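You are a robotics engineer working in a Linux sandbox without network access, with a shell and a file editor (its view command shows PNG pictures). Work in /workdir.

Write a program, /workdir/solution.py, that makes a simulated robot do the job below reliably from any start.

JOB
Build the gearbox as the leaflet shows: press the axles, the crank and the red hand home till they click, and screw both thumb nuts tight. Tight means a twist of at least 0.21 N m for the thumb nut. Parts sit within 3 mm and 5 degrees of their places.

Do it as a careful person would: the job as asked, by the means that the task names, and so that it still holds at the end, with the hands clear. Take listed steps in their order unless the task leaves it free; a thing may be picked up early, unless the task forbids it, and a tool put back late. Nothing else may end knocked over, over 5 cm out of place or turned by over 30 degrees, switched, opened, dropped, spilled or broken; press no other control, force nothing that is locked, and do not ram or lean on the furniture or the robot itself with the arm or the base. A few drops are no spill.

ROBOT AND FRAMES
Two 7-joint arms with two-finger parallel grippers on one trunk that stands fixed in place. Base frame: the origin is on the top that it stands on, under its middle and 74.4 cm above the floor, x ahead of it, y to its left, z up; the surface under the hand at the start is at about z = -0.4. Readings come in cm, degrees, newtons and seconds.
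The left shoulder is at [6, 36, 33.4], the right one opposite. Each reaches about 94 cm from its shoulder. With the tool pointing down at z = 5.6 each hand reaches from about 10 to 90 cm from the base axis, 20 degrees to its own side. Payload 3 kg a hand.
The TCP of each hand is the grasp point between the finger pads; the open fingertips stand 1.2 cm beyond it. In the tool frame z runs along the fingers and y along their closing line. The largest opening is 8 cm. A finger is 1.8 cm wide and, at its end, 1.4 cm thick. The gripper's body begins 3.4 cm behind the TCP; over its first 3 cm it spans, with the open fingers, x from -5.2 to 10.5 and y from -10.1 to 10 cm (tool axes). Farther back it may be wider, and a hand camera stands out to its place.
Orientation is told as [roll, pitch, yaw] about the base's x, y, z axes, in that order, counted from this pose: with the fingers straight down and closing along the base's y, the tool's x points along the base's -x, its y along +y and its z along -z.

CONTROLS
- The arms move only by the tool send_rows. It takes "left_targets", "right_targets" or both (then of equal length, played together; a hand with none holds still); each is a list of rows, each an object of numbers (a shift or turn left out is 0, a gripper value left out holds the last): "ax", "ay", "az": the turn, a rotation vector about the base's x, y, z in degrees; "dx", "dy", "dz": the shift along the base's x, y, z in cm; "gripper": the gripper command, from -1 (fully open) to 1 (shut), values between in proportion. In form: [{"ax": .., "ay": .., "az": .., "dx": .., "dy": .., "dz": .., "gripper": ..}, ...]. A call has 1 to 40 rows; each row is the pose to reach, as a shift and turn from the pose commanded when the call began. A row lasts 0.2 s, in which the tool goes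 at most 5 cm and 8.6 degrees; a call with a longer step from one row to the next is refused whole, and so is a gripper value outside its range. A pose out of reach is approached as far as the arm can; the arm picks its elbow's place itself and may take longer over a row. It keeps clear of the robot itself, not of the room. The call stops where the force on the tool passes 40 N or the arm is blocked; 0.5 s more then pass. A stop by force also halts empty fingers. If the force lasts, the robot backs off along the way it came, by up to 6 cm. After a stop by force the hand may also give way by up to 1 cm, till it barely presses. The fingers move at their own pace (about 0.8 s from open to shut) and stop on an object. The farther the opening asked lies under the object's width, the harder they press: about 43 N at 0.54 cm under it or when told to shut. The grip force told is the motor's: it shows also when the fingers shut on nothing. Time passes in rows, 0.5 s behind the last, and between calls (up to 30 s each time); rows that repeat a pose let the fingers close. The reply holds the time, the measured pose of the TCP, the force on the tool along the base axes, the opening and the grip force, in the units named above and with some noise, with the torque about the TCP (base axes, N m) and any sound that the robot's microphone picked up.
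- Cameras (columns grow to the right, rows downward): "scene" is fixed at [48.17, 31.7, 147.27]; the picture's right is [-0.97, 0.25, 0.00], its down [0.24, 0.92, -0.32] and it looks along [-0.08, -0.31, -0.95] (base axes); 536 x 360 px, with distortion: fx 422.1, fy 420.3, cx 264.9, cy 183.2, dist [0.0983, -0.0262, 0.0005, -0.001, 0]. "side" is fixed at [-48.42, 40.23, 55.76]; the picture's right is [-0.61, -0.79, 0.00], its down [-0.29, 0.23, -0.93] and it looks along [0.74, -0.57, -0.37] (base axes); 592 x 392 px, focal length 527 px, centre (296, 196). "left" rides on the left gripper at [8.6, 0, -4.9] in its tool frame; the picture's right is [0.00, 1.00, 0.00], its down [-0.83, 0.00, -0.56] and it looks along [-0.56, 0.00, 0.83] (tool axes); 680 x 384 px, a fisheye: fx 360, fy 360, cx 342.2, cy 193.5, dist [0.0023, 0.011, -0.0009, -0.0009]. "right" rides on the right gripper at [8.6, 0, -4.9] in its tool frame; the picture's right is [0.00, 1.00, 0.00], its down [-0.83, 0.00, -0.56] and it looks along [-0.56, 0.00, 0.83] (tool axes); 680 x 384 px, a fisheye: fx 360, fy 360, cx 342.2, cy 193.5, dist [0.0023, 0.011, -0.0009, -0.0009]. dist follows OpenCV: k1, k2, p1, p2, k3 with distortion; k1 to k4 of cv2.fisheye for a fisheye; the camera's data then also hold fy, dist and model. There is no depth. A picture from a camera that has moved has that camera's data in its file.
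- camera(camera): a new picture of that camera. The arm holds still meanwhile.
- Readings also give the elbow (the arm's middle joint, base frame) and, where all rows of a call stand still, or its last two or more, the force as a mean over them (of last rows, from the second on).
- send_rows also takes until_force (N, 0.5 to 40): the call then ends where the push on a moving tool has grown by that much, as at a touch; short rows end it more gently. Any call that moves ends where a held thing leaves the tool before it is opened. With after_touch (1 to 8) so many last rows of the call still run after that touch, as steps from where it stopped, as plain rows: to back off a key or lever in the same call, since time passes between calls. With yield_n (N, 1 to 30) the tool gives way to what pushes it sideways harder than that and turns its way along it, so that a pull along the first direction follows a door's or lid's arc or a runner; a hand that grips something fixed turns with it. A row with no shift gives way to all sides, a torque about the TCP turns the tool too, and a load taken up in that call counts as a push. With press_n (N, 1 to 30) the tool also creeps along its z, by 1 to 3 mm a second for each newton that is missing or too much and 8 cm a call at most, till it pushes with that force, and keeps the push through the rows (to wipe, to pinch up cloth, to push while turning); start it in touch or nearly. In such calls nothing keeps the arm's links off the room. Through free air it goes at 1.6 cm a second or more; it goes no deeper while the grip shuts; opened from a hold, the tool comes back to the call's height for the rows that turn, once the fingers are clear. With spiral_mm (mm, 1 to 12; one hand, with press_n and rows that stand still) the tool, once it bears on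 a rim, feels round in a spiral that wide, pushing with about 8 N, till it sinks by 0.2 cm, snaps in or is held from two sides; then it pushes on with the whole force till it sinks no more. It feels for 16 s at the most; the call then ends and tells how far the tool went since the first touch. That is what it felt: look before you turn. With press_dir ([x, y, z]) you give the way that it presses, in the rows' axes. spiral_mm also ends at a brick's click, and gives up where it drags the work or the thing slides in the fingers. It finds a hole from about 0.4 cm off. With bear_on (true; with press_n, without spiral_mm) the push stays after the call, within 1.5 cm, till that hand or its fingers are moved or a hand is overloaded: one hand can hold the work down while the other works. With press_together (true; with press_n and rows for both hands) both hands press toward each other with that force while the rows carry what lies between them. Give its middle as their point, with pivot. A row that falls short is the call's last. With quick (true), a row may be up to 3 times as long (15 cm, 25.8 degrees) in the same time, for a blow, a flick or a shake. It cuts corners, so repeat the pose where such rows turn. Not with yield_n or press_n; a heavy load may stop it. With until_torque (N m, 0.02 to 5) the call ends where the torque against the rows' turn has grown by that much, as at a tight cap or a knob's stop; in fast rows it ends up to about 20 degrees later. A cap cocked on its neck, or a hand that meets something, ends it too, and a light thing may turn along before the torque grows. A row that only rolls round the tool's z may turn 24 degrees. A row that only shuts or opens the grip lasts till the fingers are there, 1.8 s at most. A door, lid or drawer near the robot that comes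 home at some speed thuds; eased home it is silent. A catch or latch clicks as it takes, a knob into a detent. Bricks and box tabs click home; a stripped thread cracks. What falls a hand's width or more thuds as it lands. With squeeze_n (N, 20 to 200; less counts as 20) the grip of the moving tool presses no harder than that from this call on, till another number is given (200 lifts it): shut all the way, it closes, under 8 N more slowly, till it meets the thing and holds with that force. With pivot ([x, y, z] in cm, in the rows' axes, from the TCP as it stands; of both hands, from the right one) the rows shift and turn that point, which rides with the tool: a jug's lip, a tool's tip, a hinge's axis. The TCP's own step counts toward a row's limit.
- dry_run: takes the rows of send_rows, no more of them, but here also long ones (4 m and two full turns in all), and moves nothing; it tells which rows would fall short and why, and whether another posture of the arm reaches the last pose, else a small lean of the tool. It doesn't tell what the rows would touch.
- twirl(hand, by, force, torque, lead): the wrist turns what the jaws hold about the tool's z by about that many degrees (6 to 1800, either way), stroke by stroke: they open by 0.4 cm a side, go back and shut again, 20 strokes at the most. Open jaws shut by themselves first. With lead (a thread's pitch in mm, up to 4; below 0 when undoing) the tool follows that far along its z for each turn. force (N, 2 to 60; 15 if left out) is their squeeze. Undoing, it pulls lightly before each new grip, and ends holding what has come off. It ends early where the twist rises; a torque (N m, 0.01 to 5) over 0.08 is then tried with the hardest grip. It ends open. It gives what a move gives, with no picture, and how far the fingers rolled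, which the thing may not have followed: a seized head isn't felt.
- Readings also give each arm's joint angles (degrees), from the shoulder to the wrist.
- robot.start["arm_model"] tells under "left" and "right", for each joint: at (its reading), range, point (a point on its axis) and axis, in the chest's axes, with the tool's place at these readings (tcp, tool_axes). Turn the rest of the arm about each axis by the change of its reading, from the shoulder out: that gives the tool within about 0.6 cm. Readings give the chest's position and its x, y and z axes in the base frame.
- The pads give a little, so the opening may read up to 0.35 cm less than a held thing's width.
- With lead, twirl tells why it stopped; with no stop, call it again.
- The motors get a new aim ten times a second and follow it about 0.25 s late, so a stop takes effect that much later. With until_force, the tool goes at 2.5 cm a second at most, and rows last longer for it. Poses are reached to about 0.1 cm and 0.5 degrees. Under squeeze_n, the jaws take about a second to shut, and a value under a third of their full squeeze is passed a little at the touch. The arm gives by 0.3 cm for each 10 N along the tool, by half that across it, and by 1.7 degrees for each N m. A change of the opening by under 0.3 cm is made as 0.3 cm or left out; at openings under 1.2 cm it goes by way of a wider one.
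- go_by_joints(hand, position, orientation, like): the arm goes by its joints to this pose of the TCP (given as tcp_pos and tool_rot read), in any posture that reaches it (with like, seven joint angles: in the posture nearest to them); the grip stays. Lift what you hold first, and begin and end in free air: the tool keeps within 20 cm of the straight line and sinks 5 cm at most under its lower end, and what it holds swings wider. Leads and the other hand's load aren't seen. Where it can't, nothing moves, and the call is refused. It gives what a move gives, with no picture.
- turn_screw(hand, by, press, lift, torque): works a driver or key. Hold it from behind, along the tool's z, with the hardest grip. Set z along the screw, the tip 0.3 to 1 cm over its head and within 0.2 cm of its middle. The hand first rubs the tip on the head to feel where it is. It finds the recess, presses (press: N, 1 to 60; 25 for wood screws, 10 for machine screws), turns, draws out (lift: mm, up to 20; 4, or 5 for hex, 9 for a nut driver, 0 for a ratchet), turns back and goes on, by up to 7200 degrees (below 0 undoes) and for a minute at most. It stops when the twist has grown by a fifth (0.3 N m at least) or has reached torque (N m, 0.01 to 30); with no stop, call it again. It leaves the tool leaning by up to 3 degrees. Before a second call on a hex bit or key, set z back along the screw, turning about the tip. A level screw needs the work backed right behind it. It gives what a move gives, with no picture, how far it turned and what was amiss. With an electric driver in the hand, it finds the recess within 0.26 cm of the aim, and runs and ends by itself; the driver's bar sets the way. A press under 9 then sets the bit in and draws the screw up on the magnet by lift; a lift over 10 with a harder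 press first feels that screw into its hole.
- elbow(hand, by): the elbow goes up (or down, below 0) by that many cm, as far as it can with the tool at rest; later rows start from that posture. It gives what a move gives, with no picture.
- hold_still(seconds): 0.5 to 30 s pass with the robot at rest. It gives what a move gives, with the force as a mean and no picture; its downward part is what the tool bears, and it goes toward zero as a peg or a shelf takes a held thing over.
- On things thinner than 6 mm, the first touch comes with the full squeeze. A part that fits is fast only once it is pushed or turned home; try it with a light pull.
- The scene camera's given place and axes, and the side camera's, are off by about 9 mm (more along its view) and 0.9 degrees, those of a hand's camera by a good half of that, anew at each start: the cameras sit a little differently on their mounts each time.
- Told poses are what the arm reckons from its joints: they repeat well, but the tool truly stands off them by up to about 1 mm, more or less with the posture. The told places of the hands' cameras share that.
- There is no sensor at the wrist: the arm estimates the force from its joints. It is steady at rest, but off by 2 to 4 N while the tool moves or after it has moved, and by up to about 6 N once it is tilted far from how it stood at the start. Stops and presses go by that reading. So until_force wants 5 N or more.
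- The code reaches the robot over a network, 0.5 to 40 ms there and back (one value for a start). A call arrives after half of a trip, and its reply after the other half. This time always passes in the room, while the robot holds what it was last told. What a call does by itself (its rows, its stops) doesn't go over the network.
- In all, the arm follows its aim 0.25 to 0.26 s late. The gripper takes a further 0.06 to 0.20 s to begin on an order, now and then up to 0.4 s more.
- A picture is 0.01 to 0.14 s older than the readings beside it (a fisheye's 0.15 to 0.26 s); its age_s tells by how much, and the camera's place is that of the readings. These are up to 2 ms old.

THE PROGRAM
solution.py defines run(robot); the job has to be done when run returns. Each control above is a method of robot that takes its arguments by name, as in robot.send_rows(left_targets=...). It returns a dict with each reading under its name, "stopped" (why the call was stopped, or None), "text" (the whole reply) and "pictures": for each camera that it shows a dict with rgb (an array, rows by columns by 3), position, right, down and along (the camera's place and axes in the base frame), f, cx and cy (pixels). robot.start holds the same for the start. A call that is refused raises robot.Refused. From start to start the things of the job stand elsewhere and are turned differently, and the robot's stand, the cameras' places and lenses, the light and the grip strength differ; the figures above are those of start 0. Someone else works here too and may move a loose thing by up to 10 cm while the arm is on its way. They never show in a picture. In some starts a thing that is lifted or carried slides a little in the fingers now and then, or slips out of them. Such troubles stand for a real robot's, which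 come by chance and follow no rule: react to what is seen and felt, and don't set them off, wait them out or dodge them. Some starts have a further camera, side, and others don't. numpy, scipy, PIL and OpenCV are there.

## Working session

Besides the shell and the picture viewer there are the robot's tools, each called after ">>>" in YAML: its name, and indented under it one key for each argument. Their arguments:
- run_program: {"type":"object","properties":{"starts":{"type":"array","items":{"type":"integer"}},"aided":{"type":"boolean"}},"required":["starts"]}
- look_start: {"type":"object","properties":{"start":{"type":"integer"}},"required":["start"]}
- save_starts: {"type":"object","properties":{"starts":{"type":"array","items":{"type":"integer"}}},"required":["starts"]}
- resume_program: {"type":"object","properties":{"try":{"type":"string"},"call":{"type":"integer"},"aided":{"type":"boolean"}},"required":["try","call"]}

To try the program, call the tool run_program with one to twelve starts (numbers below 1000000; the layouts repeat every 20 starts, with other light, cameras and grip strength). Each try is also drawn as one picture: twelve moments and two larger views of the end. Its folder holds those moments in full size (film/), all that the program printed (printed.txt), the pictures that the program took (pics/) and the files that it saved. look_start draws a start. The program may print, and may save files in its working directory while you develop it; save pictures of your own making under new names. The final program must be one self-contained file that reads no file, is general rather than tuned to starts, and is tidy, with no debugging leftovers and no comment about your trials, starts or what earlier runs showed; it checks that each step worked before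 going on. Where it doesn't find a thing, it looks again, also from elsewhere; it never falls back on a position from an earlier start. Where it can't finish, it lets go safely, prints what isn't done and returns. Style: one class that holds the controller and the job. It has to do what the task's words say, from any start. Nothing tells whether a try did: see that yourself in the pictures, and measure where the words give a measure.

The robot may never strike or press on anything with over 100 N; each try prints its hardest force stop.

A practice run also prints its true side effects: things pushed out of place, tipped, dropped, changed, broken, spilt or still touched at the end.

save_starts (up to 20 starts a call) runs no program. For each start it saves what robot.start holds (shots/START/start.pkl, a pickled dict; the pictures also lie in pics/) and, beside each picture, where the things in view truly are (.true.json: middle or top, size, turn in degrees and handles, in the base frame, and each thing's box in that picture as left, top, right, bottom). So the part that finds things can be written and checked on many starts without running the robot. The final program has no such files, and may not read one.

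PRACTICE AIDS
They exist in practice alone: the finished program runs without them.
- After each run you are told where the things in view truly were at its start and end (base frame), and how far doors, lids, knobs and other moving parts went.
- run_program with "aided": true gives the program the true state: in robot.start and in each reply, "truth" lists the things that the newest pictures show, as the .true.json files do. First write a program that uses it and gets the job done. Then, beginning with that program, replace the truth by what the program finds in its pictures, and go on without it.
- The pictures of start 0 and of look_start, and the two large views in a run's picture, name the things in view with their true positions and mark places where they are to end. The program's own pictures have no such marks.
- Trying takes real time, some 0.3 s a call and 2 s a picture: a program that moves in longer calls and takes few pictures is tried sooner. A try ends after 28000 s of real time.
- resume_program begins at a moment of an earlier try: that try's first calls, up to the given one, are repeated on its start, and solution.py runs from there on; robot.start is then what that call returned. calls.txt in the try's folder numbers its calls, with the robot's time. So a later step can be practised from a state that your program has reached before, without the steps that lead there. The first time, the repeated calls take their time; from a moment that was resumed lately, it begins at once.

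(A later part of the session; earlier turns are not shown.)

```bash
cd /workdir && cat src/30_kin.py src/40_survey.py
```

```text
    # ================================================================== geometry
    @staticmethod
    def pose(at=(0, 0, 0), yaw=0.0, pitch=0.0, roll=0.0):
        matrix = np.eye(4)
        matrix[:3, :3] = Rotation.from_euler("xyz", (roll, pitch, yaw), degrees=True).as_matrix()
        matrix[:3, 3] = at
        return matrix

    @staticmethod
    def shifted(pose, by):
        moved = pose.copy()
        moved[:3, 3] += by
        return moved

    @classmethod
    def raised(cls, pose, by):
        return cls.shifted(pose, (0, 0, by))

    @staticmethod
    def apply(pose, points):
        return np.asarray(points, float) @ pose[:3, :3].T + pose[:3, 3]

    @staticmethod
    def heading(vector):
        return float(np.degrees(np.arctan2(vector[1], vector[0])))

    @staticmethod
    def toward(angle):
        return np.array([np.cos(np.radians(angle)), np.sin(np.radians(angle)), 0.0])

    @staticmethod
    def wrap(angle, period=360.0):
        return (angle + period / 2) % period - period / 2

    @staticmethod
    def apart(first, second):
        """Distance of two places as seen from above."""
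        return float(np.hypot(first[0] - second[0], first[1] - second[1]))

    # ================================================================== kinematics
    def frames(self, hand, joints):
        """Frames of the shoulder, the seven links and the tool, for each row of joint readings."""
        angles = np.radians(np.atleast_2d(joints) * self.JOINT_SIGN[hand] + self.JOINT_ZERO)
        chain = [np.tile(self.shifted(np.eye(4), self.shoulder[hand]), (len(angles), 1, 1))]
        for angle, (length, twist, offset) in zip(angles.T, self.LINKS):
            flat = 1 - abs(twist)
            turn = np.tile(np.eye(4), (len(angles), 1, 1))
            turn[:, 0, 0] = turn[:, 1, 1] = np.cos(angle)
            turn[:, 1, 0], turn[:, 0, 1], turn[:, 2, 3] = np.sin(angle), -np.sin(angle), offset
            link = np.array([[1, 0, 0, length], [0, flat, -twist, 0], [0, twist, flat, 0], [0, 0, 0, 1]])
            chain.append(chain[-1] @ link @ turn)
        chain.append(chain[-1] @ self.raised(np.diag([-1.0, -1, 1, 1]), self.TOOL_LENGTH))
        return np.stack(chain, 1)

    def postures(self, hand, tool):
        """All postures for a tool pose, by branch and by the swing of the wrist about the tool's axis.

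        Returns their joint readings (NaN where there is none) and their swings; 0 is the plain posture.
        """
        upper, bend, fore, crook = self.LINKS[2][2], self.LINKS[3][0], self.LINKS[4][2], self.LINKS[6][0]
        axis = tool[:3, 2]
        line = tool[:3, 3] - self.TOOL_LENGTH * axis - self.shoulder[hand]
        plain = np.cross(axis, (-line[1], line[0], 0))
        plain /= np.linalg.norm(plain)
        swing = np.radians(np.arange(-180, 180, 5))[:, None]
        x6 = np.cos(swing) * plain + np.sin(swing) * np.cross(axis, plain)
        wrist = line - crook * x6
        first, second = np.hypot(upper, bend), np.hypot(fore, bend)

        def dot(a, b):
            return (a * b).sum(-1, keepdims=True)

        found = []
        with np.errstate(invalid="ignore"):
            q4 = (np.arccos((first ** 2 + second ** 2 - dot(wrist, wrist)) / (2 * first * second))
                  - np.pi - np.arctan2(bend, upper) - np.arctan2(bend, fore))
            across = upper * np.sin(q4) + bend * np.cos(q4) - bend
            along = upper * np.cos(q4) - bend * np.sin(q4) + fore
            out, up = dot(wrist, x6), -dot(wrist, axis)
            q7 = np.arctan2(dot(x6, tool[:3, 1]), -dot(x6, tool[:3, 0]))
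            for flip, mirror in product((1, -1), repeat=2):
                q6 = (np.arctan2(out, up) + flip * np.arccos(along / np.hypot(out, up))) % (2 * np.pi)
                y4, x5 = np.sin(q6) * x6 - np.cos(q6) * axis, np.cos(q6) * x6 + np.sin(q6) * axis
                x4 = (wrist - along * y4) / across
                q5 = np.arctan2(-dot(x5, np.cross(x4, y4)), dot(x5, x4))
                x3, z3 = np.cos(q4) * x4 - np.sin(q4) * y4, np.sin(q4) * x4 + np.cos(q4) * y4
                q1, q2 = np.arctan2(mirror * z3[:, 1:2], mirror * z3[:, :1]), mirror * np.arccos(z3[:, 2:])
                y2 = np.hstack([-np.sin(q1), np.cos(q1), 0 * q1])
                q3 = np.arctan2(dot(x3, y2), dot(x3, np.cross(y2, z3)))
                found.append(np.hstack([q1, q2, q3, q4, q5, q6, q7]))
        joints = (np.degrees(np.vstack(found)) - self.JOINT_ZERO) * self.JOINT_SIGN[hand]
        middle = self.limits[hand][6].mean()
        joints[:, 6] = middle + self.wrap(joints[:, 6] - middle)
        return joints, np.tile(np.degrees(swing[:, 0]), 4)

    def slack(self, hand, joints):
        """How far each joint is from its nearer end."""
        return np.minimum(joints - self.limits[hand][:, 0], self.limits[hand][:, 1] - joints)

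    def joints(self, hand):
        return np.array(self.state[f"{hand}_joint angles"], float)

    def tool(self, hand):
        return self.pose(self.state[f"{hand}_tcp_pos"], *self.state[f"{hand}_tool_rot"][::-1]) @ self.DOWN

    def opening(self, hand):
        return float(self.state[f"{hand}_opening"])

    def force(self, hand):
        return np.array(self.state[f"{hand}_ft_force"], float)

    def other(self, hand):
        return self.HANDS[hand == self.HANDS[0]]

    # ================================================================== collision checks
    def tool_balls(self, tools, opening, load=()):
        """Balls over the gripper, its fingers and its load, for each tool pose."""
        finger = np.array([(-0.3, 0.7, 0.45, 0.75), (0.3, 0.7, 0.45, 0.75), (0, 1.0, -0.7, 1.0), (0, 1.7, -2.4, 1.2)])
        finger[:, 1] += opening / 2
        local = np.vstack([self.PALM, finger, finger * (1, -1, 1, 1), np.reshape(load, (-1, 4))])
        centres = np.einsum("nij,bj->nbi", tools[:, :3, :3], local[:, :3]) + tools[:, None, :3, 3]
        return centres, local[:, 3]

    def arm_balls(self, frames):
        links = frames[:, self.ARM[:, 0].astype(int)]
        return np.einsum("nbij,bj->nbi", links[..., :3, :3], self.ARM[:, 1:4]) + links[..., :3, 3], self.ARM[:, 4]

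    def robot_balls(self, hand, joints):
        """Rows of centre and radius that cover an arm and its gripper in one posture."""
        frames = self.frames(hand, joints)
        return np.vstack([np.c_[centres[0], radii]
                          for centres, radii in (self.arm_balls(frames), self.tool_balls(frames[:, -1], 8.0))])

    @staticmethod
    def ball_gap(centres, radii, others, other_radii):
        offsets = centres[:, :, None] - others[..., None, :, :]
        return (np.sqrt(np.einsum("...i,...i", offsets, offsets)) - radii[:, None] - other_radii).min((1, 2))

    @staticmethod
    def block_gaps(points, blocks):
        x, y, yaw, half_length, half_width, rounding, top = blocks.T
        dx, dy = points[:, :1] - x, points[:, 1:2] - y
        cos, sin = np.cos(np.radians(yaw)), np.sin(np.radians(yaw))
        beside = np.hypot(np.maximum(np.abs(dx * cos + dy * sin) - half_length, 0),
                          np.maximum(np.abs(dy * cos - dx * sin) - half_width, 0)) - rounding
        return np.hypot(np.maximum(beside, 0), np.maximum(points[:, 2:] - top, 0)).min(1, initial=99)

    def room_gap(self, centres, radii, blocks):
        """Least distance of each set of balls from the table, the walls, the leaflet and the things."""
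        height = centres[..., 2] - self.table
        leaflet = np.maximum(0.9 * (self.margin[self.cells(centres)] - 1.5 + self.LEAN * height),
                             height - self.LEAFLET_TOP)
        gaps = np.min([height + 0.3, leaflet, -(centres[..., :2] @ self.walls[:, :2].T + self.walls[:, 2]).max(-1)], 0)
        if len(blocks):
            low = centres[..., 2] - radii < blocks[:, -1].max() + 4
            gaps[low] = np.minimum(gaps[low], self.block_gaps(centres[low], blocks))
        return (gaps - radii).min(1)

    def clearance(self, hand, joints, scene, opening, load=()):
        """Room to spare in each posture: below zero something would be touched."""
        frames = self.frames(hand, joints)
        arm, arm_radii = self.arm_balls(frames)
        tool, tool_radii = self.tool_balls(frames[:, -1], opening, load)
        link = self.ARM[:, 0]
        trunk, outer, wrist = link <= 2, link >= 3, link >= 5
        fixed = scene.balls[:, :3], scene.balls[:, 3]
        return np.min([
            self.room_gap(tool, tool_radii, scene.blocks) - 0.2,
            self.room_gap(arm[:, outer], arm_radii[outer], scene.blocks) - 1.5,
            self.ball_gap(tool, tool_radii, arm[:, trunk], arm_radii[trunk]) - 1.6,
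            self.ball_gap(arm[:, wrist], arm_radii[wrist], arm[:, trunk], arm_radii[trunk]) - 2.0,
            self.ball_gap(tool, tool_radii, *fixed) - 0.8,
            self.ball_gap(arm[:, outer], arm_radii[outer], *fixed) - 1.5], 0)

    def scene(self, hand, parked=False, without=()):
        """What one arm has to keep clear of, with the other arm where it is or as if it were parked."""
        other = self.other(hand)
        posture = self.rest_posture(other) if parked else self.joints(other)
        return SimpleNamespace(balls=np.vstack([self.MAST, self.robot_balls(other, posture) + (0, 0, 0, 3)]),
                               blocks=self.blocks(without))

    def widen_room(self, places):
        """The room is convex, so everything between places known to be free is free too."""
        points = np.vstack([self.free, places])
        hull = ConvexHull(points)
        self.free = points[hull.vertices]
        self.walls = hull.equations - (0, 0, 2.0)

    # ================================================================== planning
    def rest_posture(self, hand):
        """The arm drawn in and up, facing ahead or, where a wall is near, more toward the middle."""
        postures = np.array([(inward, -30, 0, 90, 0, 130, 0) for inward in range(0, 41, 10)], float)
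        room = self.room_gap(*self.tool_balls(self.frames(hand, postures)[:, -1], 8.0), ())
        return postures[np.minimum(room, 3).argmax()]

    def nearest_posture(self, hand, tool, like):
        joints = self.postures(hand, tool)[0]
        joints = joints[np.nan_to_num(self.slack(hand, joints)).min(1) > 1.5]
        return joints[np.abs(joints - like).sum(1).argmin()] if len(joints) else None

    def stations(self, hand, options, scene, opening):
        """Yields those options whose short tool path the arm can follow, the easiest first.

        Each gets its hand, the posture at the head of its path, and a cost for strain and tight room.
        """
        rated = []
        for option in options:
            centres, radii = self.tool_balls(np.array(option.way), opening)
            if self.room_gap(centres, radii, scene.blocks).min() < 0.2:
                continue
            room = min((self.block_gaps(centres[-1], scene.blocks) - radii).min(),
                       self.ball_gap(centres, radii, scene.balls[:, :3], scene.balls[:, 3]).min() / 6)
            joints, swing = self.postures(hand, option.way[-1])
            slack = self.slack(hand, joints)
            cost = (np.minimum(np.abs(swing) / 20, 2.5) + np.abs(joints[:, 2]) / 120
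                    + np.maximum(1 - slack / (12, 12, 12, 5, 12, 8, 25), 0).sum(1)
                    + np.maximum(65 - joints[:, 3], 0) / 20 + np.abs(joints - self.joints(hand)).max(1) / 900
                    + sum(2 * (np.abs(joints - barred).max(1) < 40) for barred in self.barred[hand])
                    + option.cost + 1.5 * max(1 - room, 0))
            usable = np.flatnonzero((slack.min(1) > 1.5) & (joints[:, 3] > 38) & (np.abs(joints[:, 4]) < 110))
            usable = usable[cost[usable].argsort()]
            rated += [(cost[usable[rank]], option, joints[usable[rank]]) for rank in (0, 1, 4, 7, 12) if rank < len(usable)]
        for cost, option, joints in sorted(rated, key=lambda row: row[0]):
            if cost > self.MOST_STRAIN or hasattr(option, "hand") or self.clearance(hand, joints, scene, opening)[0] < 0:
                continue
            for pose in option.way[-2::-1]:
                before, joints = joints, self.nearest_posture(hand, pose, joints)
                if joints is None or np.abs(joints - before).max() > 35 or self.clearance(hand, joints, scene, opening)[0] < 0:
                    break
            else:
                option.hand, option.joints, option.cost, option.opening = hand, joints, cost, opening
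                yield option

    def route(self, hand, goal, load):
        """Postures that lead to the goal by straight joint moves without touching anything, or None."""
        start, scene, opening = self.joints(hand), self.scene(hand), self.opening(hand)
        nodes = [start, goal]
        for end in (start, goal):
            tool = self.frames(hand, end)[0, -1]
            facing = self.heading(tool[:3, 3] - self.shoulder[hand])
            for (lean, fold), spin in product(((-8, 140), (-5, 115), (-30, 140), (20, 105)), (start[6], goal[6])):
                nodes.append([-self.SIDE[hand] * facing, lean, 0, fold, 0, 180 - lean - fold, spin])
            for out, up in product((-10, 0, 6, 12), (0, 7, 14)):
                near = self.nearest_posture(hand, self.shifted(tool, self.toward(facing) * out + (0, 0, up)), end)
                if near is not None and (out or up):
                    nodes.append(near)
        mix = self.random.random((120, 1))
        nodes = np.vstack([nodes, start + mix * (goal - start) + self.random.normal(0, 22, (120, 7))])
        room = self.clearance(hand, nodes, scene, opening, load)
        keep = (room > 1.0) & (self.slack(hand, nodes).min(1) > 2) & (nodes[:, 3] > 35)
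        keep[:2] = True
        nodes, room = nodes[keep], room[keep]
        length = np.linalg.norm((nodes[:, None] - nodes) * (1, 1, 0.7, 0.8, 0.4, 0.4, 0.2), axis=2) + 15
        length[:, 2:] += 10 * np.maximum(3 - room[2:], 0)
        cleared = set()
        for _ in range(400):
            before = dijkstra(length, indices=0, return_predecessors=True)[1]
            if before[1] < 0:
                break
            path = [1]
            while path[0]:
                path.insert(0, before[path[0]])
            for a, b in zip(path, path[1:]):
                if (a, b) not in cleared:
                    share = np.linspace(0, 1, int(length[a, b] / 2))
                    wanted = np.minimum(np.minimum(room[a] + 2 * share, room[b] + 2 * (1 - share)) - 0.4, 1.5)
                    between = nodes[a] + share[:, None] * (nodes[b] - nodes[a])
                    if (self.clearance(hand, between, scene, opening, load) < wanted).any():
                        length[a, b] = 0
                        break
                    cleared.add((a, b))
            else:
                return nodes[path[1:]]
        return None

    # ================================================================== moves
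    def call(self, control, **arguments):
        """Runs one of the robot's controls and keeps its readings."""
        self.state = getattr(self.robot, control)(**arguments)
        return self.state

    def travel(self, hand, goal, load=()):
        """Takes an arm to a posture through free air; tells whether it got there."""
        if np.abs(goal - self.joints(hand)).max() < 0.3:
            return True
        route = self.route(hand, goal, load)
        return route is not None and all(self.swing(hand, posture) for posture in route)

    def swing(self, hand, posture, halvings=3):
        """One straight joint move, made in halves if the tool's path bulges or sags."""
        start = self.joints(hand)
        tools = self.frames(hand, np.linspace(start, posture, 11))[:, -1]
        path, tool = tools[:, :3, 3], tools[-1]
        bulge = np.linalg.norm(path - np.linspace(path[0], path[-1], 11), axis=1).max()
        if halvings and (bulge > 16 or path[:, 2].min() < path[[0, -1], 2].min() - 3.5):
            return all(self.swing(hand, stop, halvings - 1) for stop in ((start + posture) / 2, posture))
        turn = Rotation.from_matrix((tool @ self.DOWN)[:3, :3]).as_euler("xyz", degrees=True)
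        try:
            self.call("go_by_joints", hand=hand, position=tool[:3, 3].tolist(), orientation=turn.tolist(),
                      like=posture.tolist())
        except self.robot.Refused:
            count = int(np.abs(posture - start).sum() / 3) + 2
            tools = self.frames(hand, np.linspace(start, posture, count))[1:, -1]
            return all(self.follow(hand, tools[first:first + 40]) for first in range(0, len(tools), 40))
        return self.arrived(hand, tool)

    def arrived(self, hand, goal):
        """Whether the last move reached its goal; notes the pose from which the next rows count."""
        miss = np.linalg.norm(self.tool(hand)[:3, 3] - goal[:3, 3])
        give = self.GIVE * np.linalg.norm(self.force(hand))
        there = not self.state["stopped"] and miss < 0.3 + 1.5 * give
        self.aim[hand] = goal if there else self.tool(hand)
        return there

    def park(self, hand):
        posture = self.rest_posture(hand)
        return np.abs(self.joints(hand) - posture).max() < 5 or self.travel(hand, posture)

    @staticmethod
    def difference(goal, start):
        """The shift and the turn that lead from one pose to another."""
        turn = Rotation.from_matrix(goal[:3, :3] @ start[:3, :3].T).as_rotvec(degrees=True)
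        return np.r_[goal[:3, 3] - start[:3, 3], turn]

    def follow(self, hand, poses, **options):
        """Leads the tool through some poses, one for each row; tells whether it got to the last."""
        rows = [dict(zip(("dx", "dy", "dz", "ax", "ay", "az"), self.difference(pose, self.aim[hand]).tolist()))
                for pose in poses]
        self.call("send_rows", **{f"{hand}_targets": rows}, **options)
        return self.arrived(hand, poses[-1])

    def move(self, hand, goal, step=2.5, rest=0, **options):
        """Moves the tool straight to a pose, and stays there for some rows; tells whether it got there."""
        way = self.difference(goal, self.aim[hand])
        count = int(np.clip(np.ceil(max(np.linalg.norm(way[:3]) / step, np.linalg.norm(way[3:]) / 8)), 1, 40 - rest))
        shares = np.r_[np.arange(1, count + 1) / count, np.ones(rest)]
        return self.follow(hand, [self.nudged(self.aim[hand], share * way) for share in shares], **options)

    def grip(self, hand, opening, **options):
        command = float(np.clip(1 - opening / 4, -1, 1))
        self.call("send_rows", **{f"{hand}_targets": [{"gripper": command}]}, **options)
        return self.opening(hand)

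    # ================================================================== looking round
    def look(self, hand):
        """A picture from a hand, taken once the arm has come to rest."""
        self.call("hold_still", seconds=0.7)
        return self.view(hand, self.robot.camera(camera=hand)["pictures"][hand], self.tool(hand), self.opening(hand))

    def look_from(self, hand, poses):
        """A picture from the handiest of some poses, or None if the arm gets to none of them."""
        options = [SimpleNamespace(way=[pose], cost=0.0) for pose in poses]
        station = next(self.stations(hand, options, self.scene(hand), self.opening(hand)), None)
        return self.look(hand) if station and self.travel(hand, station.joints) else None

    def sweep(self, shift=0.0):
        """Pictures of the table all round both arms, from above everything that stands on it."""
        views = []
        for hand in self.HANDS:
            self.park(self.other(hand))
            for bearing, reach, pitch in ((-72, 36, 36), (-40, 34, 40), (-40, 44, 5), (-3, 44, 5), (-3, 34, 40),
                                          (35, 34, 40), (35, 44, 5), (70, 34, 36)):
                bearing = bearing * self.SIDE[hand] + shift
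                place = self.shoulder[hand] * (1, 1, 0) + self.toward(bearing) * reach + (0, 0, 33)
                view = self.look_from(hand, [self.pose(place, bearing, pitch) @ self.DOWN])
                if view:
                    self.chart(view)
                    views.append(view)
        self.outline_unknown()
        return views

    def calibrate(self, hand, views, over_base):
        """Works out how a camera sits on its mount from the fingers in some views and the base in others."""
        fingers = [SimpleNamespace(**{**vars(view), "hidden": view.border}) for view in views]
        mounts = np.array([np.linalg.inv(view.tool) @ view.told for view in views])

        def cameras(values):
            around = [np.linalg.inv(self.nudged(self.base.pose, values[6:])) @ view.told for view in over_base]
            return np.array([*mounts, *around]) @ self.nudged(np.eye(4), values)

        values = self.adjust(fingers + over_base, [self.TIPS] * len(views) + [self.kinds["base"].shape] * len(over_base),
                             cameras, (0.5, 0.5, 0.8, 0.5, 0.5, 0.5, 1, 1, 0.7, 0.1, 0.1, 2), (40, 25, 14, 8, 4, 3, 2))
        self.seating[hand] = self.nudged(np.eye(4), values)
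        if over_base:
            self.base.pose = self.nudged(self.base.pose, values[6:] * (1, 1, 1, 0, 0, 1))
            self.table = self.base.pose[2, 3]

    def circle_base(self, hand):
        """Pictures of the base from one spot above it, with the wrist turned between them."""
        self.park(self.other(hand))
        line = (self.base.pose[:3, 3] - self.shoulder[hand]) * (1, 1, 0)
        place = self.shoulder[hand] * (1, 1, 0) + self.toward(self.heading(line)) * np.clip(np.hypot(*line[:2]), 36, 68)
        views = [self.look_from(hand, [self.pose(place + (0, 0, 16), self.heading(line) + turn * self.SIDE[hand])
                                       @ self.DOWN]) for turn in (90, 0, -90, -180)]
        return [view for view in views if view]

    def identify(self, views, names):
        """Adds the best-attested things of some kinds to the parts; returns the kinds that are still short."""
        found = sorted((part for name in names for part in self.candidates(views, name)), key=lambda part: -part.belief)
        for part in found:
            taken = any(self.apart(self.middle(part), self.middle(other)) < 1.5
                        for other in self.parts if "holder" not in (part.name, other.name))
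            if part.belief > 0.4 and not taken and self.lacking(part.name):
                self.parts.append(part)
        return [name for name in names if self.lacking(name)]

    def lacking(self, name):
        return self.kinds[name].count - sum(part.name == name for part in self.parts)

    def survey(self):
        """Maps the table, calibrates both cameras on the base and finds every part."""
        for hand in self.HANDS:
            self.chart(self.look(hand))
        for hand in self.HANDS:
            self.park(hand)
            self.chart(self.look(hand))
        views = self.sweep()
        for hand in self.HANDS:
            self.calibrate(hand, [view for view in views if view.hand == hand], [])
        if self.identify(views, ["base"]):
            raise self.Setback("the base was not found")
        self.base = self.parts[0]
        for hand in self.HANDS[::-1]:
            self.calibrate(hand, [view for view in views if view.hand == hand][:4], self.circle_base(hand))
        missing = self.identify(views, [name for name in self.kinds if name not in ("base", "axle")])
        holder = next(part for part in self.parts if part.name == "holder")
        for slot in (-6, -2, 2, 6):
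            self.parts.append(SimpleNamespace(name="axle", kind=self.kinds["axle"], seat=None, belief=holder.belief,
                                              pose=holder.pose @ self.pose((slot, 0, 0.6))))

    def blocks(self, without=()):
        """The things on the table as rounded blocks: x, y, yaw, half length, half width, rounding, top."""
        rows = []
        for part in self.parts:
            if any(part is other for other in without):
                continue
            pose = self.place_of(part)
            solids = [solid for solids in part.kind.shape.values() for solid in solids]
            if part is self.base:
                solids = part.kind.shape["grey"] + [self.cylinder(0.4, 0, self.STUD_TOP, x) for x in self.STUDS]
            for solid in solids:
                corners = self.apply(pose, solid)
                centre, size, yaw = cv2.minAreaRect(corners[:, :2].astype(np.float32))
                rounding = min(size) / 2 * (len(solid) > 8 and abs(pose[2, 2]) > 0.9)
                rows.append((*centre, yaw, size[0] / 2 - rounding, size[1] / 2 - rounding, rounding, corners[:, 2].max()))
        return np.reshape(rows, (-1, 7))

    def place_of(self, part):
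        return part.pose if part.seat is None else self.base.pose @ part.seat
```

```bash
cd /workdir && cat src/50_handle.py; ls src; cat dev/tail.py dev/aid.py dev/patch.py dev/resume.txt mk.sh
```

```text
    # ================================================================== choosing how to take a part
    def way_to(self, tool):
        """The path by which the tool comes down to a pose at the table, and leaves it."""
        above = self.raised(tool, 3)
        return [self.shifted(above, -4 * tool[:3, 2]), above, tool]

    def grasps(self, part, tilt):
        """Ways to hold a part as it stands or lies, with the tool leaning about the fingers' closing line."""
        kind, pose = part.kind, part.pose
        if abs(pose[2, 2]) < 0.95:
            pads = ((kind.corners[:, 0].min() + kind.corners[:, 0].max()) / 2, 0, max(kind.grip, 1.45))
            holds = [(pads, self.heading(pose[:3, 2]) + turn, 0) for turn in (0, 180)]
        else:
            holds = [((shift, 0, kind.grip), self.heading(pose[:3, 0]) + skew + turn, abs(shift) / 6 + abs(skew) / 900)
                     for shift, skew, turn in product(kind.shifts, kind.skews, (0, 180))]
        for pads, yaw, cost in holds:
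            tool = self.pose(self.apply(pose, pads), yaw, tilt) @ self.DOWN
            tool[2, 3] = max(tool[2, 3], self.table + 0.15 + 0.85 * abs(tool[2, 2]) + 0.9 * abs(tool[2, 0]))
            tool = self.shifted(tool, -self.PAD * tool[:3, 2])
            held = np.linalg.inv(tool) @ pose
            if held[2, 2] < -0.3:
                yield SimpleNamespace(part=part, way=self.way_to(tool), held=held, cost=cost + abs(tilt) / 50)

    def breadth(self, part):
        """How wide a part is where the fingers take it."""
        lying = abs(part.pose[2, 2]) < 0.95 and part.kind.turns > 1
        return np.ptp(part.kind.corners[:, 0]) if lying else part.kind.width

    def pickups(self, hand, part, tilt):
        """The best few stations at which a hand can take a part."""
        scene = self.scene(hand, True, [part])
        for play in (1.8, 0.7):
            stations = self.stations(hand, self.grasps(part, tilt), scene, min(self.breadth(part) + play, 8))
            best = list(islice(stations, 1 if part.kind.turns == 1 else 6))
            if best:
                break
        return best

    def seat(self, step, turn=0.0):
        return self.pose((step.x, 0, step.home), turn)

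    def approach(self, step, held, turn):
        """Tool poses for a step: over its hole or pin, at its mouth, and as far down as the hand may follow."""
        home = self.base.pose @ self.seat(step, turn) @ np.linalg.inv(held)
        mouth = self.raised(home, step.entry - step.home)
        return [self.raised(mouth, 3), mouth, self.raised(home, max(self.table + step.entry - 2.9 - home[2, 3], 0))]

    def deliveries(self, hand, part, step, held):
        """Yields the stations at which a hand that holds a part so can do a step, the best first."""
        turns = {1: range(0, 360, 15), 2: (0, 180)}.get(part.kind.turns, (0,))
        options = [SimpleNamespace(way=self.approach(step, held, turn), turn=turn, cost=0.0) for turn in turns]
        return self.stations(hand, options, self.scene(hand, True, [part]), part.kind.width + 1)

    def free_spots(self, part, hands):
        """Bare places of the table that the hands reach at their ease, those nearest the part first."""
        spots = np.array([(x, y, self.table) for x in range(16, 62, 3) for y in range(-70, 71, 3) if np.hypot(x, y) > 28])
        for hand in hands:
            reach = np.linalg.norm((spots - self.shoulder[hand])[:, :2], axis=1)
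            spots = spots[(reach > 35) & (reach < 70) & (self.margin[self.cells(spots)] > 10)]
        bare = cv2.distanceTransform(self.wood, cv2.DIST_L2, 5)[self.cells(spots)]
        bare[np.linalg.norm(spots - part.pose[:3, 3], axis=1) < 9] = 99
        room = np.minimum(self.block_gaps(spots, self.blocks([part])), bare)
        room -= np.linalg.norm(part.kind.corners[:, :2], axis=1).max()
        cost = np.linalg.norm(spots - part.pose[:3, 3], axis=1) - 8 * np.minimum(room, 5)
        return spots[[index for index in cost.argsort() if room[index] > 1.5]]

    def setdowns(self, hand, part, held, taker):
        """Yields stations at which a hand can stand a part where another reaches it, if need be not quite upright."""
        scene = self.scene(hand, True, [part])
        upright = np.degrees(np.arctan2(held[0, 2], -held[2, 2]))
        for spot in self.free_spots(part, (hand, taker))[:40:4]:
            options = []
            for short, yaw in product((0, 10, 20) if abs(upright) > 45 else (0,), range(0, 360, 30)):
                tool = self.pose(yaw=yaw, pitch=upright - np.sign(upright) * short) @ self.DOWN
                foot = self.apply(tool @ held, part.kind.corners)[:, 2].min()
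                tool[:3, 3] = (*(spot - (tool @ held)[:3, 3])[:2], self.table + 0.1 - foot)
                options.append(SimpleNamespace(way=self.way_to(tool), cost=short / 20))
            yield from islice(self.stations(hand, options, scene, self.breadth(part) + 1.5), 1)

    def plan(self, step):
        """The best pickup for a step, and the hand for which the part is to be set down first, if any."""
        parts = [part for part in self.parts if part.name == step.name and part.seat is None]
        plans = []
        for part, hand, tilt in product(parts, self.HANDS, (0, 20, 40, -20) if step.name == "axle" else (0,)):
            if part.pose[2, 2] > 0.95 and not any(cost < 0.3 + abs(tilt) / 50 for cost, *_ in plans):
                for pickup in self.pickups(hand, part, tilt):
                    for delivery in islice(self.deliveries(hand, part, step, pickup.held), 1):
                        plans.append((pickup.cost + 1.5 * delivery.cost, pickup, None))
        for part, taker in product(parts, self.HANDS):
            square = np.linalg.inv(self.raised(self.DOWN, part.kind.grip + self.PAD))
            for delivery in islice(self.deliveries(taker, part, step, square), 1):
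                rest = 1.2 + 1.5 * delivery.cost
                for tilt, hand in product((0, 20, -20, 40) if part.pose[2, 2] > 0.95 else (-24, 50), self.HANDS):
                    if all(rest + abs(tilt) / 50 < cost for cost, *_ in plans):
                        for pickup in self.pickups(hand, part, tilt)[:1]:
                            for setdown in islice(self.setdowns(hand, part, pickup.held, taker), 1):
                                plans.append((rest + pickup.cost + setdown.cost, pickup, taker))
        if not plans:
            raise self.Setback(f"no hand gets at the {step.name}")
        return min(plans, key=lambda plan: plan[0])[1:]

    # ================================================================== taking and putting down
    def load(self, part, held):
        """Balls over a held part, in the tool frame."""
        corners = part.kind.corners
        points = np.vstack([corners[::max(len(corners) // 24, 1)], corners[:8] * (0.5, 1, 1), (0, 0, 0)])
        return np.c_[self.apply(held, points), np.full(len(points), 0.6)]

    def go_to(self, stations, load=()):
        """Takes the arm to the first of some stations that it gets to."""
        for station in islice(stations, 4):
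            self.park(self.other(station.hand))
            if self.travel(station.hand, station.joints, load):
                return station
            self.barred[station.hand].append(station.joints)
        raise self.Setback("the arm did not get there")

    def pick(self, pickup):
        """Looks at a part from close by, takes and lifts it; returns its pose in the tool frame."""
        hand, part, kind = pickup.hand, pickup.part, pickup.part.kind
        self.grip(hand, pickup.opening)
        self.go_to([pickup])
        planned, view = part.pose.copy(), self.look(hand)
        free = 15 * (kind.turns > 1 or abs(part.pose[2, 2]) < 0.95)
        part.pose = self.fit([view], kind.shape, part.pose, (1, 1, 0, 0, 0, free), (16, 8, 5, 4))
        part.belief = self.agreement(view, kind, part.pose) or 0
        if part.belief < 0.3:
            raise self.Setback(f"the {part.name} is not where it was")
        way = part.pose @ np.linalg.inv(planned) @ np.array(pickup.way)
        self.move(hand, way[1])
        self.move(hand, way[2], 0.5, until_force=12)
        held = np.linalg.inv(self.tool(hand)) @ part.pose
        held[1, 3] = pickup.held[1, 3]
        self.grip(hand, 0, squeeze_n=200)
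        self.look(hand)
        self.move(hand, way[1], 0.6)
        self.move(hand, way[0])
        if abs(self.opening(hand) - self.breadth(part)) > 0.5:
            raise self.Setback(f"the {part.name} is not in the fingers")
        return held

    def relay(self, pickup, taker):
        hand, part = pickup.hand, pickup.part
        held = self.pick(pickup)
        station = self.go_to(self.setdowns(hand, part, held, taker), self.load(part, held))
        self.move(hand, station.way[1])
        self.move(hand, station.way[2], 0.4, until_force=8)
        pose = self.tool(hand) @ held
        self.look(hand)
        self.grip(hand, self.breadth(part) + 1.5)
        part.pose = self.pose((*pose[:2, 3], self.table), self.heading(pose[:3, 0]))
        self.move(hand, station.way[0])
        self.look(hand)

    # ================================================================== fitting
    def install(self, pickup, step):
        hand, part = pickup.hand, pickup.part
        held = self.pick(pickup)
        station = self.go_to(self.deliveries(hand, part, step, held), self.load(part, held))
        view = self.look(hand)
        if abs(self.opening(hand) - part.kind.width) > 0.5:
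            raise self.Setback(f"the {part.name} slipped out")
        self.base.pose = self.fit([view], self.base.kind.shape, self.base.pose, (0.3, 0.3, 0.1, 0, 0, 0.5), (6, 3, 2))
        over, mouth, end = self.approach(step, held, station.turn)
        self.move(hand, self.raised(mouth, 0.4))
        self.look(hand)

        def foot():
            return (np.linalg.inv(self.base.pose) @ self.tool(hand) @ held)[2, 3]

        def press(force, rows=8, **options):
            self.call("send_rows", **{f"{hand}_targets": [{}] * rows}, press_n=force, **options)
            self.aim[hand] = self.raised(self.tool(hand), -self.GIVE * self.force(hand)[2])
            print(self.state["text"][-500:])

        self.move(hand, self.raised(mouth, -0.8), 0.1, until_force=7)
        print("  foot", foot())
        if foot() > step.entry - 0.15:
            press(10, 3, spiral_mm=4)
            print("  foot", foot())
        if step.how == "screw":
            for _ in range(8):
                self.call("twirl", hand=hand, by=1800, force=25, torque=0.3, lead=1.25)
                print(self.state["text"])
                print("  foot", foot())
                if foot() < step.home + 0.15:
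                    break
        elif step.how == "press":
            home = self.base.pose @ self.seat(step, station.turn) @ np.linalg.inv(held)
            for depth in (0.2, 0.45, 0.7, 0.95):
                drift = (self.tool(hand) - self.aim[hand])[:3, 3] * (1, 1, 0)
                goal = self.shifted(self.raised(home, -depth), -drift)
                self.move(hand, goal, 0.1)
                print("  foot", foot())
                if self.state.get("heard"):
                    break
            self.look(hand)
            self.move(hand, home)
        else:
            self.move(hand, end, 0.2, until_force=8)
            print("  foot", foot())
            if step.how == "mesh" and foot() > step.home + 0.3:
                self.call("send_rows", **{f"{hand}_targets": [{"az": a} for a in (3, 6, 9, 6, 3, 0, -3, -6, -9, -6, -3, 0)]}, press_n=5)
        print("  foot", foot())
        self.grip(hand, part.kind.width + 1.2)
        part.seat = self.seat(step, station.turn)
        if step.how in ("screw", "mesh"):
            self.aim[hand] = self.tool(hand)
        self.move(hand, self.raised(self.tool(hand), over[2, 3] + 1 - self.tool(hand)[2, 3]))
        self.look(hand)

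    def do_step(self, step):
        for _ in range(6):
            pickup, taker = self.plan(step)
            try:
                if not taker:
                    return self.install(pickup, step)
                self.relay(pickup, taker)
            except self.Setback as setback:
                print("Setback:", setback)
                if self.state[f"{pickup.hand}_finger_force"] > 5 and self.opening(pickup.hand) > 0.3:
                    raise
        raise self.Setback("no way")

    def build(self):
        self.survey()
        while self.steps:
            self.do_step(self.steps[0])
            self.steps.pop(0)


def run(robot):
    GearboxBuilder(robot).build()
10_head.py
15_things.py
16_init.py
18_kinds.py
20_see.py
22_fit.py
24_find.py
30_kin.py
40_survey.py
50_handle.py


# ---- development tail
import time, pickle, traceback
np.set_printoptions(suppress=True, linewidth=200, precision=2)
TN={'gearbox base':'base','short brass collar':'short collar','medium brass collar':'medium collar','tall brass collar':'tall collar','input pinion':'pinion','output gear':'green gear','pillar sleeve':'sleeve','wooden bridge':'bridge','scale ring':'ring','steel axle':'axle','thumb nut':'nut','indicator hand':'red hand','crank':'crank'}
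class Dev(GearboxBuilder):
    n=0; cur=None
    def __init__(self,robot):
        self.log=[]; self.t0=time.time(); self.keys=set(robot.start)-{'heard'}; self.states={}
        if 'arm_model' not in robot.start: robot.start['arm_model']=pickle.load(open('/workdir/runs/%s/log.pkl'%open('/workdir/dev/resume.txt').read().split()[0],'rb'))[0]['arm_model']
        if 'time' not in robot.start: robot.start.update(robot.hold_still(seconds=.5))
        super().__init__(robot)
    def call(self,control,**a):
        self.n+=1
        h=a.get('hand') or ('left' if 'left_targets' in a else 'right')
        try: r=super().call(control,**a)
        except self.robot.Refused as e:
            self.n-=1; print(f'    #{self.n} REFUSED',control,e); raise
        if control!='hold_still':
            o={k:v for k,v in a.items() if not k.endswith('targets') and k not in('hand','position','orientation','like')}
            x={k:v for k,v in r.items() if k not in self.keys and 'mean' not in k and k!='truth' and 'allow' not in k and 'so far' not in k and 'stopped' not in k}
            print(f'    #{self.n}',h[0],control[:4],o or '',np.array(r[h+'_tcp_pos']),np.array(r[h+'_tool_rot']),'F',np.array(r[h+'_ft_force']),'Tz',r[h+'_wrist_torque'][2],'op',r[h+'_opening'],r[h+'_finger_force'],(r['stopped'] or '').split(';')[0].split(': ')[-1][:70],x or '')
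        return r
    def look(self,hand):
        self.call('hold_still',seconds=0.7); r=self.robot.camera(camera=hand); self.n+=1; p=r['pictures'][hand]
        self.log.append(dict(n=self.n,hand=hand,tool=self.tool(hand),opening=self.opening(hand),truth=r.get('truth'),seating=dict(self.seating),table=self.table,cur=self.cur and self.cur.name,
            parts=[(q.name,q.pose,q.seat) for q in self.parts],joints={h:self.joints(h) for h in self.HANDS},pic={k:v for k,v in p.items() if k!='rgb'}))
        T=[t for t in r.get('truth') or [] if self.cur and (TN.get(t['name'])==self.cur.name or t['name']=='double gear' and self.cur.name==('white gear' if t['size'][2]>4 else 'blue gear') or t['name'] not in TN and t['name']!='double gear' and self.cur.name.split()[-1] in t['name'])]
        T=sorted(T,key=lambda t:self.apart(t['centre'],self.tool(hand)[:3,3]))[:1]
        print(f'    #{self.n} look',*[(t['centre'],t.get('yaw'),t.get('tilt'),t.get('foot_top_z')) for t in T])
        return self.view(hand,p,self.tool(hand),self.opening(hand))
    def survey(self):
        if self.state['time']>1:
            run,n,*m=open('/workdir/dev/resume.txt').read().split()
            st=pickle.loads(pickle.load(open(f'/workdir/runs/{run}/states.pkl','rb'))[int(n)]); k=st.pop('left'); vars(self).update(st); self.n=int((m or [n])[0]); self.steps=self.steps[-k:]
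            for p in self.parts: p.kind=self.kinds[p.name]
            exec(open('/workdir/dev/patch.py').read(),dict(globals(),self=self)); return
        super().survey()
        if self.robot.start.get('truth'): exec(open('/workdir/dev/aid.py').read(),dict(globals(),self=self))
        for p in self.parts: print('part',p.name,p.pose[:3,3],round(p.belief,2))
    def arrived(self,hand,goal):
        T=self.tool(hand); self.errs.append(np.r_[self.n,T[:3,3]-goal[:3,3],Rotation.from_matrix(T[:3,:3]@goal[:3,:3].T).as_rotvec(degrees=True)]); return super().arrived(hand,goal)
    errs=[]
    def pick(self,pickup):
        part=pickup.part; self.cur=part; print('  pick',part.name,pickup.hand,part.pose[:3,3],'cost',round(pickup.cost,2),pickup.joints.round())
        held=super().pick(pickup); print('  picked at',part.pose[:3,3],'belief',round(part.belief,2),'held',held[:3,3]); return held
    def do_step(self,step):
        self.states[self.n]=pickle.dumps(dict({k:getattr(self,k) for k in 'parts base seating table wood margin free walls tints'.split()},left=len(self.steps)))
        print('STEP',self.n,step.name,step.x,'t',self.state['time'],'real',round(time.time()-self.t0),'base',self.base.pose[:3,3],round(self.heading(self.base.pose[:3,0]),2)); return super().do_step(step)
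def run(robot):
    g=Dev(robot)
    try: g.build()
    except Exception: print(traceback.format_exc())
    pickle.dump(({k:v for k,v in robot.start.items() if k!='pictures'},g.log),open('log.pkl','wb'))
    pickle.dump(g.states,open('states.pkl','wb'))
    print('END real',round(time.time()-g.t0)); print(' '*3000)
T={(t['name'],round(t['centre'][0]),round(t['centre'][1])):t for l in self.log for t in l['truth'] or [] if 'collar' in t['name']}
self.parts[:]=[p for p in self.parts if 'collar' not in p.name]
for t in T.values(): self.parts.append(SimpleNamespace(name=TN[t['name']],kind=self.kinds[TN[t['name']]],seat=None,belief=1,pose=self.pose((*t['centre'][:2],self.table))))
h='left'; self.cur=SimpleNamespace(name='nut')
self.move(h,self.raised(self.aim[h],-1.4),0.1,until_force=6); self.look(h)
self.move(h,self.raised(self.aim[h],-0.05))
def roll(by,step=23,lead=0,**o):
    n=int(np.ceil(abs(by)/step)); a=self.aim[h]
    ok=self.follow(h,[self.nudged(a,np.array([0,0,-lead*x/360,0,0,-x])) for x in np.linspace(0,by,n+1)[1:]],**o); print('      t',self.state['time'],'real',round(time.time()-self.t0),self.joints(h)); return ok
for k in range(12):
    self.grip(h,3.9); roll(-(110-self.joints(h)[6])); self.grip(h,0,squeeze_n=20)
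    ok=roll(310,lead=.125,until_torque=0.12); self.look(h)
    if not ok: break
self.grip(h,3.9); self.look(h); roll(-(60-self.joints(h)[6])); self.grip(h,0,squeeze_n=200)
for k in range(14):
    roll(3,1)
    if abs(self.state['left_wrist_torque'][2])>.45: break
self.look(h); print(self.state['text'])
self.grip(h,3.9); self.look(h)
self.steps=[]
024_start0 683 701
#!/bin/sh
cd /workdir; cat src/*.py > solution.py; [ "$1" = final ] || cat dev/tail.py >> solution.py; python3 -c "exec(open('/workdir/solution.py').read())"
```

View /workdir/start0/pics/000_scene.png

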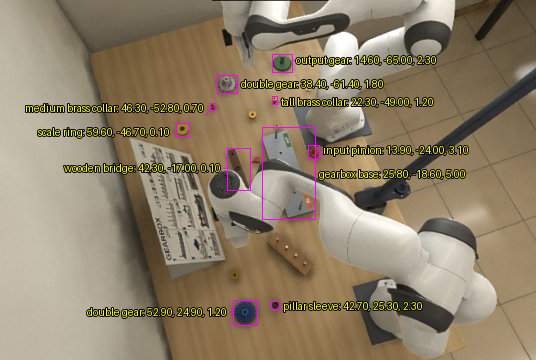

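```bash
cd /workdir && ls shots shots/0 shots/0/pics v runs/024_start0 runs/024_start0/film | head -150; cat dev/off.py dev/replay.py dev/t_plan2.py dev/seq.py dev/sum.sh dev/ed.py
```

```text
runs/024_start0:
calls.txt
film
film.png
log.pkl
pics
printed.txt
solution.py
states.pkl

runs/024_start0/film:
00_743s.png
01_782s.png
02_824s.png
03_960s.png
04_1024s.png
05_1129s.png
06_1223s.png
07_1289s.png
08_1374s.png
09_1641s.png
10_1754s.png
11_1758s.png

shots:
0
1
10
11
12
13
14
15
16
17
18
19
2
3
4
5
6
7
8

shots/0:
pics
start.pkl

shots/0/pics:
000_left.json
000_left.png
000_left.true.json
000_right.json
000_right.png
000_right.true.json
000_scene.json
000_scene.png
000_scene.true.json
000_side.json
000_side.png
000_side.true.json

v:
a.png
b.png
leaf0.png
leaf1.png
leaf2.png
scenes0.png
scenes1.png
import pickle,numpy as np,sys,cv2,glob,time
sys.path.insert(0,'/workdir/dev')
np.set_printoptions(suppress=True,linewidth=200,precision=3)
exec(''.join(open(f).read() for f in sorted(glob.glob('/workdir/src/*.py'))))
STARTS=[s for s in range(20) if s!=9]
class Rb:
    class Refused(Exception): pass
def blank(st=None):
    g=GearboxBuilder.__new__(GearboxBuilder); g.seating={h:np.eye(4) for h in g.HANDS}
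    return g
def data(s): return pickle.load(open(f'/workdir/data/views{s}.pkl','rb'))
PAL=dict(grey=(200,200,200),blue=(0,0,255),green=(0,200,0),brown=(140,60,140),orange=(255,130,0),red=(255,0,0),brass=(255,255,0),black=(0,130,130))
def classes(g,v):
    im=np.zeros_like(v.rgb); im[g.mask(v,'wood')>0]=(50,40,30)
    for c,col in PAL.items(): im[g.mask(v,c)>0]=col
    return im
def sheet(ims,cols,out='/workdir/v/a.png',scale=1):
    h=max(i.shape[0] for i in ims); w=max(i.shape[1] for i in ims)
    W=np.zeros((h*((len(ims)+cols-1)//cols),w*cols,3),'uint8')
    for i,im in enumerate(ims): W[i//cols*h:i//cols*h+im.shape[0],i%cols*w:i%cols*w+im.shape[1]]=im
    if scale!=1: W=cv2.resize(W,None,fx=scale,fy=scale,interpolation=cv2.INTER_AREA if scale<1 else cv2.INTER_CUBIC)
    cv2.imwrite(out,W[...,::-1])
def draw(g,v,shape,pose,im=None,k=1,col=(0,255,0),reach=None):
    im=cv2.resize(v.rgb,None,fx=k,fy=k,interpolation=cv2.INTER_CUBIC) if im is None else im
    cam=np.linalg.inv(pose)@g.camera(v)
    def dots(P,c):
        for p in ((P+.5)*k-.5).round().astype(int):
            if 0<=p[0]<im.shape[1] and 0<=p[1]<im.shape[0]: im[p[1],p[0]]=c
    for c,sol in shape.items(): dots(g.outline(v,sol,cam)[1],col)
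    if reach:
        e=g.edges(v,shape,cam,reach); dots(e[e[:,8]>.5][:,5:7],(255,0,255))
    return im
def crop(g,v,shape,pose,size=240,reach=None,pad=8,text=''):
    P=g.project(v,g.apply(pose,np.vstack([np.vstack(s) for s in shape.values()])))
    c=(P.min(0)+P.max(0))/2; half=np.ptp(P,axis=0).max()/2+pad; k=size/2/half
    im=cv2.warpAffine(v.rgb,np.array([[k,0,size/2-k*c[0]],[0,k,size/2-k*c[1]]]),(size,size),flags=cv2.INTER_CUBIC)
    im=np.clip(im*(110/max(im.mean(),20)),0,255).astype('uint8')
    cam=np.linalg.inv(pose)@g.camera(v)
    def dots(P,col):
        for p in ((P-c)*k+size/2).round().astype(int):
            if 0<=p[0]<size and 0<=p[1]<size: im[p[1],p[0]]=col
    for cc,sol in shape.items(): dots(g.outline(v,sol,cam)[1],(0,255,255))
    if reach:
        e=g.edges(v,shape,cam,reach); dots(e[e[:,8]>.5][:,5:7],(255,0,255))
    im=im[::-1,::-1].copy(); cv2.putText(im,text,(2,11),0,.38,(255,255,255)); return im
from scipy.spatial import cKDTree
def measure(g,groups,fn,q,free,spread,reaches=(3,3,2,2),verbose=True):
    """groups: list of [views,pose]; poses float by spread; q[free] shared."""
    q=np.array(q,float); sp=np.array(spread,float); idx=np.flatnonzero(sp>0)
    for reach in reaches:
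        A=np.eye(len(free))*1.; b=np.zeros(len(free)); allr=[]
        for G in groups:
            Jq=[];Jp=[];R=[]
            for v in G[0]:
                cam=np.linalg.inv(G[1])@g.camera(v)
                for c in fn(q):
                    e=g.edges(v,{c:fn(q)[c]},cam,reach); e=e[e[:,8]>.5]
                    if not len(e): continue
                    def d(qq):
                        _,P,N=g.outline(v,fn(qq)[c],cam); k=cKDTree(P).query(e[:,5:7])[1]; return ((P[k]-e[:,5:7])*N[k]).sum(1)
                    r=-e[:,7]; R.append(r); cols=[]
                    for j in free:
                        dq=np.zeros(len(q)); dq[j]=.04
                        same=all(np.array_equal(x,y) for x,y in zip(fn(q+dq)[c],fn(q)[c]))
                        cols.append(r*0 if same else (d(q+dq)-d(q-dq))/.08)
                    Jq.append(np.array(cols).T); cols=[]
                    for j in idx:
                        by=np.zeros(6); by[j]=1e-3
                        cols.append((((g.project(v,e[:,:3],np.linalg.inv(g.nudged(G[1],by))@g.camera(v))-e[:,5:7])*e[:,3:5]).sum(1)-r)/1e-3)
                    Jp.append(np.array(cols).T)
            if not R: G[2:]=[None]; continue
            Jq=np.vstack(Jq);Jp=np.vstack(Jp);R=np.concatenate(R); w=1/(1+(R/(reach/3))**2); allr.append(R)
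            Hpp=np.linalg.inv(Jp.T*w@Jp+np.diag(10/sp[idx]**2)); Hqp=Jq.T*w@Jp
            A+=Jq.T*w@Jq-Hqp@Hpp@Hqp.T; b+=Jq.T@(w*R)-Hqp@Hpp@(Jp.T@(w*R)); G[2:]=[(Hpp,Hqp,Jp.T@(w*R))]
        dq=-np.linalg.solve(A,b); q[free]+=dq
        for G in groups:
            if G[2] is None: continue
            Hpp,Hqp,gp=G[2]; by=np.zeros(6); by[idx]=-Hpp@(gp+Hqp.T@dq); G[1]=g.nudged(G[1],by)
        if verbose: print(q.round(3),np.median(abs(np.concatenate(allr))).round(3))
    return q
from off import *
import os,json
from PIL import Image
def load(run,cls=None):
    start,log=pickle.load(open(f'/workdir/runs/{run}/log.pkl','rb'))
    rb=Rb(); rb.start=start; g=(cls or GearboxBuilder)(rb)
    pics=sorted((f for f in glob.glob(f'/workdir/runs/{run}/pics/*.png') if not os.path.basename(f).startswith('000')),key=lambda f:int(os.path.basename(f).split('_')[0]))
    assert len(pics)>=len(log),(len(pics),len(log))
    for l,f in zip(log,pics[len(pics)-len(log):]): l['file']=f
    return g,log
def mk(g,l):
    p=dict(l['pic']); p['rgb']=np.array(Image.open(l['file']).convert('RGB'))
    return g.view(l['hand'],p,l['tool'],l['opening'])
def state(run,n=None):
    g,log=load(run); S=pickle.load(open(f'/workdir/runs/{run}/states.pkl','rb')); n=n or min(S)
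    st=pickle.loads(S[n]); k=st.pop('left'); vars(g).update(st); g.steps=g.steps[-k:]
    for p in g.parts: p.kind=g.kinds[p.name]
    g.state=dict(g.state)
    for h in g.HANDS: g.state[h+'_joint angles']=g.rest_posture(h)
    return g,log
from replay import *
g,log=state(sys.argv[1])
def sim(g):
  for step in g.steps:
    for k in range(3):
        t=time.time()
        try: p,taker=g.plan(step)
        except g.Setback as e: print('  NOWAY',step.name,[q.pose[:2,3].round() for q in g.parts if q.name==step.name and q.seat is None]); p=None; break
        tilt=np.degrees(np.arccos(-p.way[-1][2,2]))
        if taker:
            s=next(g.setdowns(p.hand,p.part,p.held,taker)); P=s.way[-1]@p.held
            print('  relay',step.name,p.hand,p.part.pose[:2,3].round(),f'tilt {tilt:.0f} c {p.cost:.1f} ->',P[:2,3].round(),f'c {s.cost:.1f} {time.time()-t:.1f}s')
            p.part.pose=g.pose((*P[:2,3],g.table),g.heading(P[:3,0]))
        else:
            s=next(g.deliveries(p.hand,p.part,step,p.held))
            if max(p.cost,s.cost)>.7 or time.time()-t>3: print('  ',step.name,p.hand,p.part.pose[:2,3].round(),f'tilt {tilt:.0f} c {p.cost:.1f} d {s.cost:.1f} {time.time()-t:.1f}s')
            p.part.seat=g.seat(step,s.turn); break
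    if p is None:
        for q in [q for q in g.parts if q.name==step.name and q.seat is None][:1]: q.seat=g.seat(step)
if __name__=='__main__': sim(g)
from replay import *
run=sys.argv[1]; ns=[int(x) for x in sys.argv[2].split(',')]
g,log=load(run); ims=[]
x0,x1=(170,510) if len(sys.argv)<4 else (0,680)
for l in log:
    if l['n'] in ns or (len(ns)==2 and ns[0]<=l['n']<=ns[1]):
        im=np.array(Image.open(l['file']).convert('RGB'))[::-1,::-1][:,x0:x1].copy()
        im=np.clip(im*(110/max(im.mean(),20)),0,255).astype('uint8')
        cv2.putText(im,f"{l['n']} {l['cur']}",(2,378),0,.45,(255,255,255)); ims.append(im)
sheet(ims,4 if x0 else 2)
#!/bin/sh
for r in "$@"; do echo $r; grep -E "^STEP|foot|press_n|  pick |REFU|Setback:|Error|END|twir|heard" $r/printed.txt | cut -c1-220; done
def sub(f,a,b):
    s=open(f).read(); assert a in s,(f,a); open(f,'w').write(s.replace(a,b))
def between(f,a,b,new):
    s=open(f).read(); i=s.index(a); j=s.index(b,i) if b else len(s); open(f,'w').write(s[:i]+new+s[j:])
```

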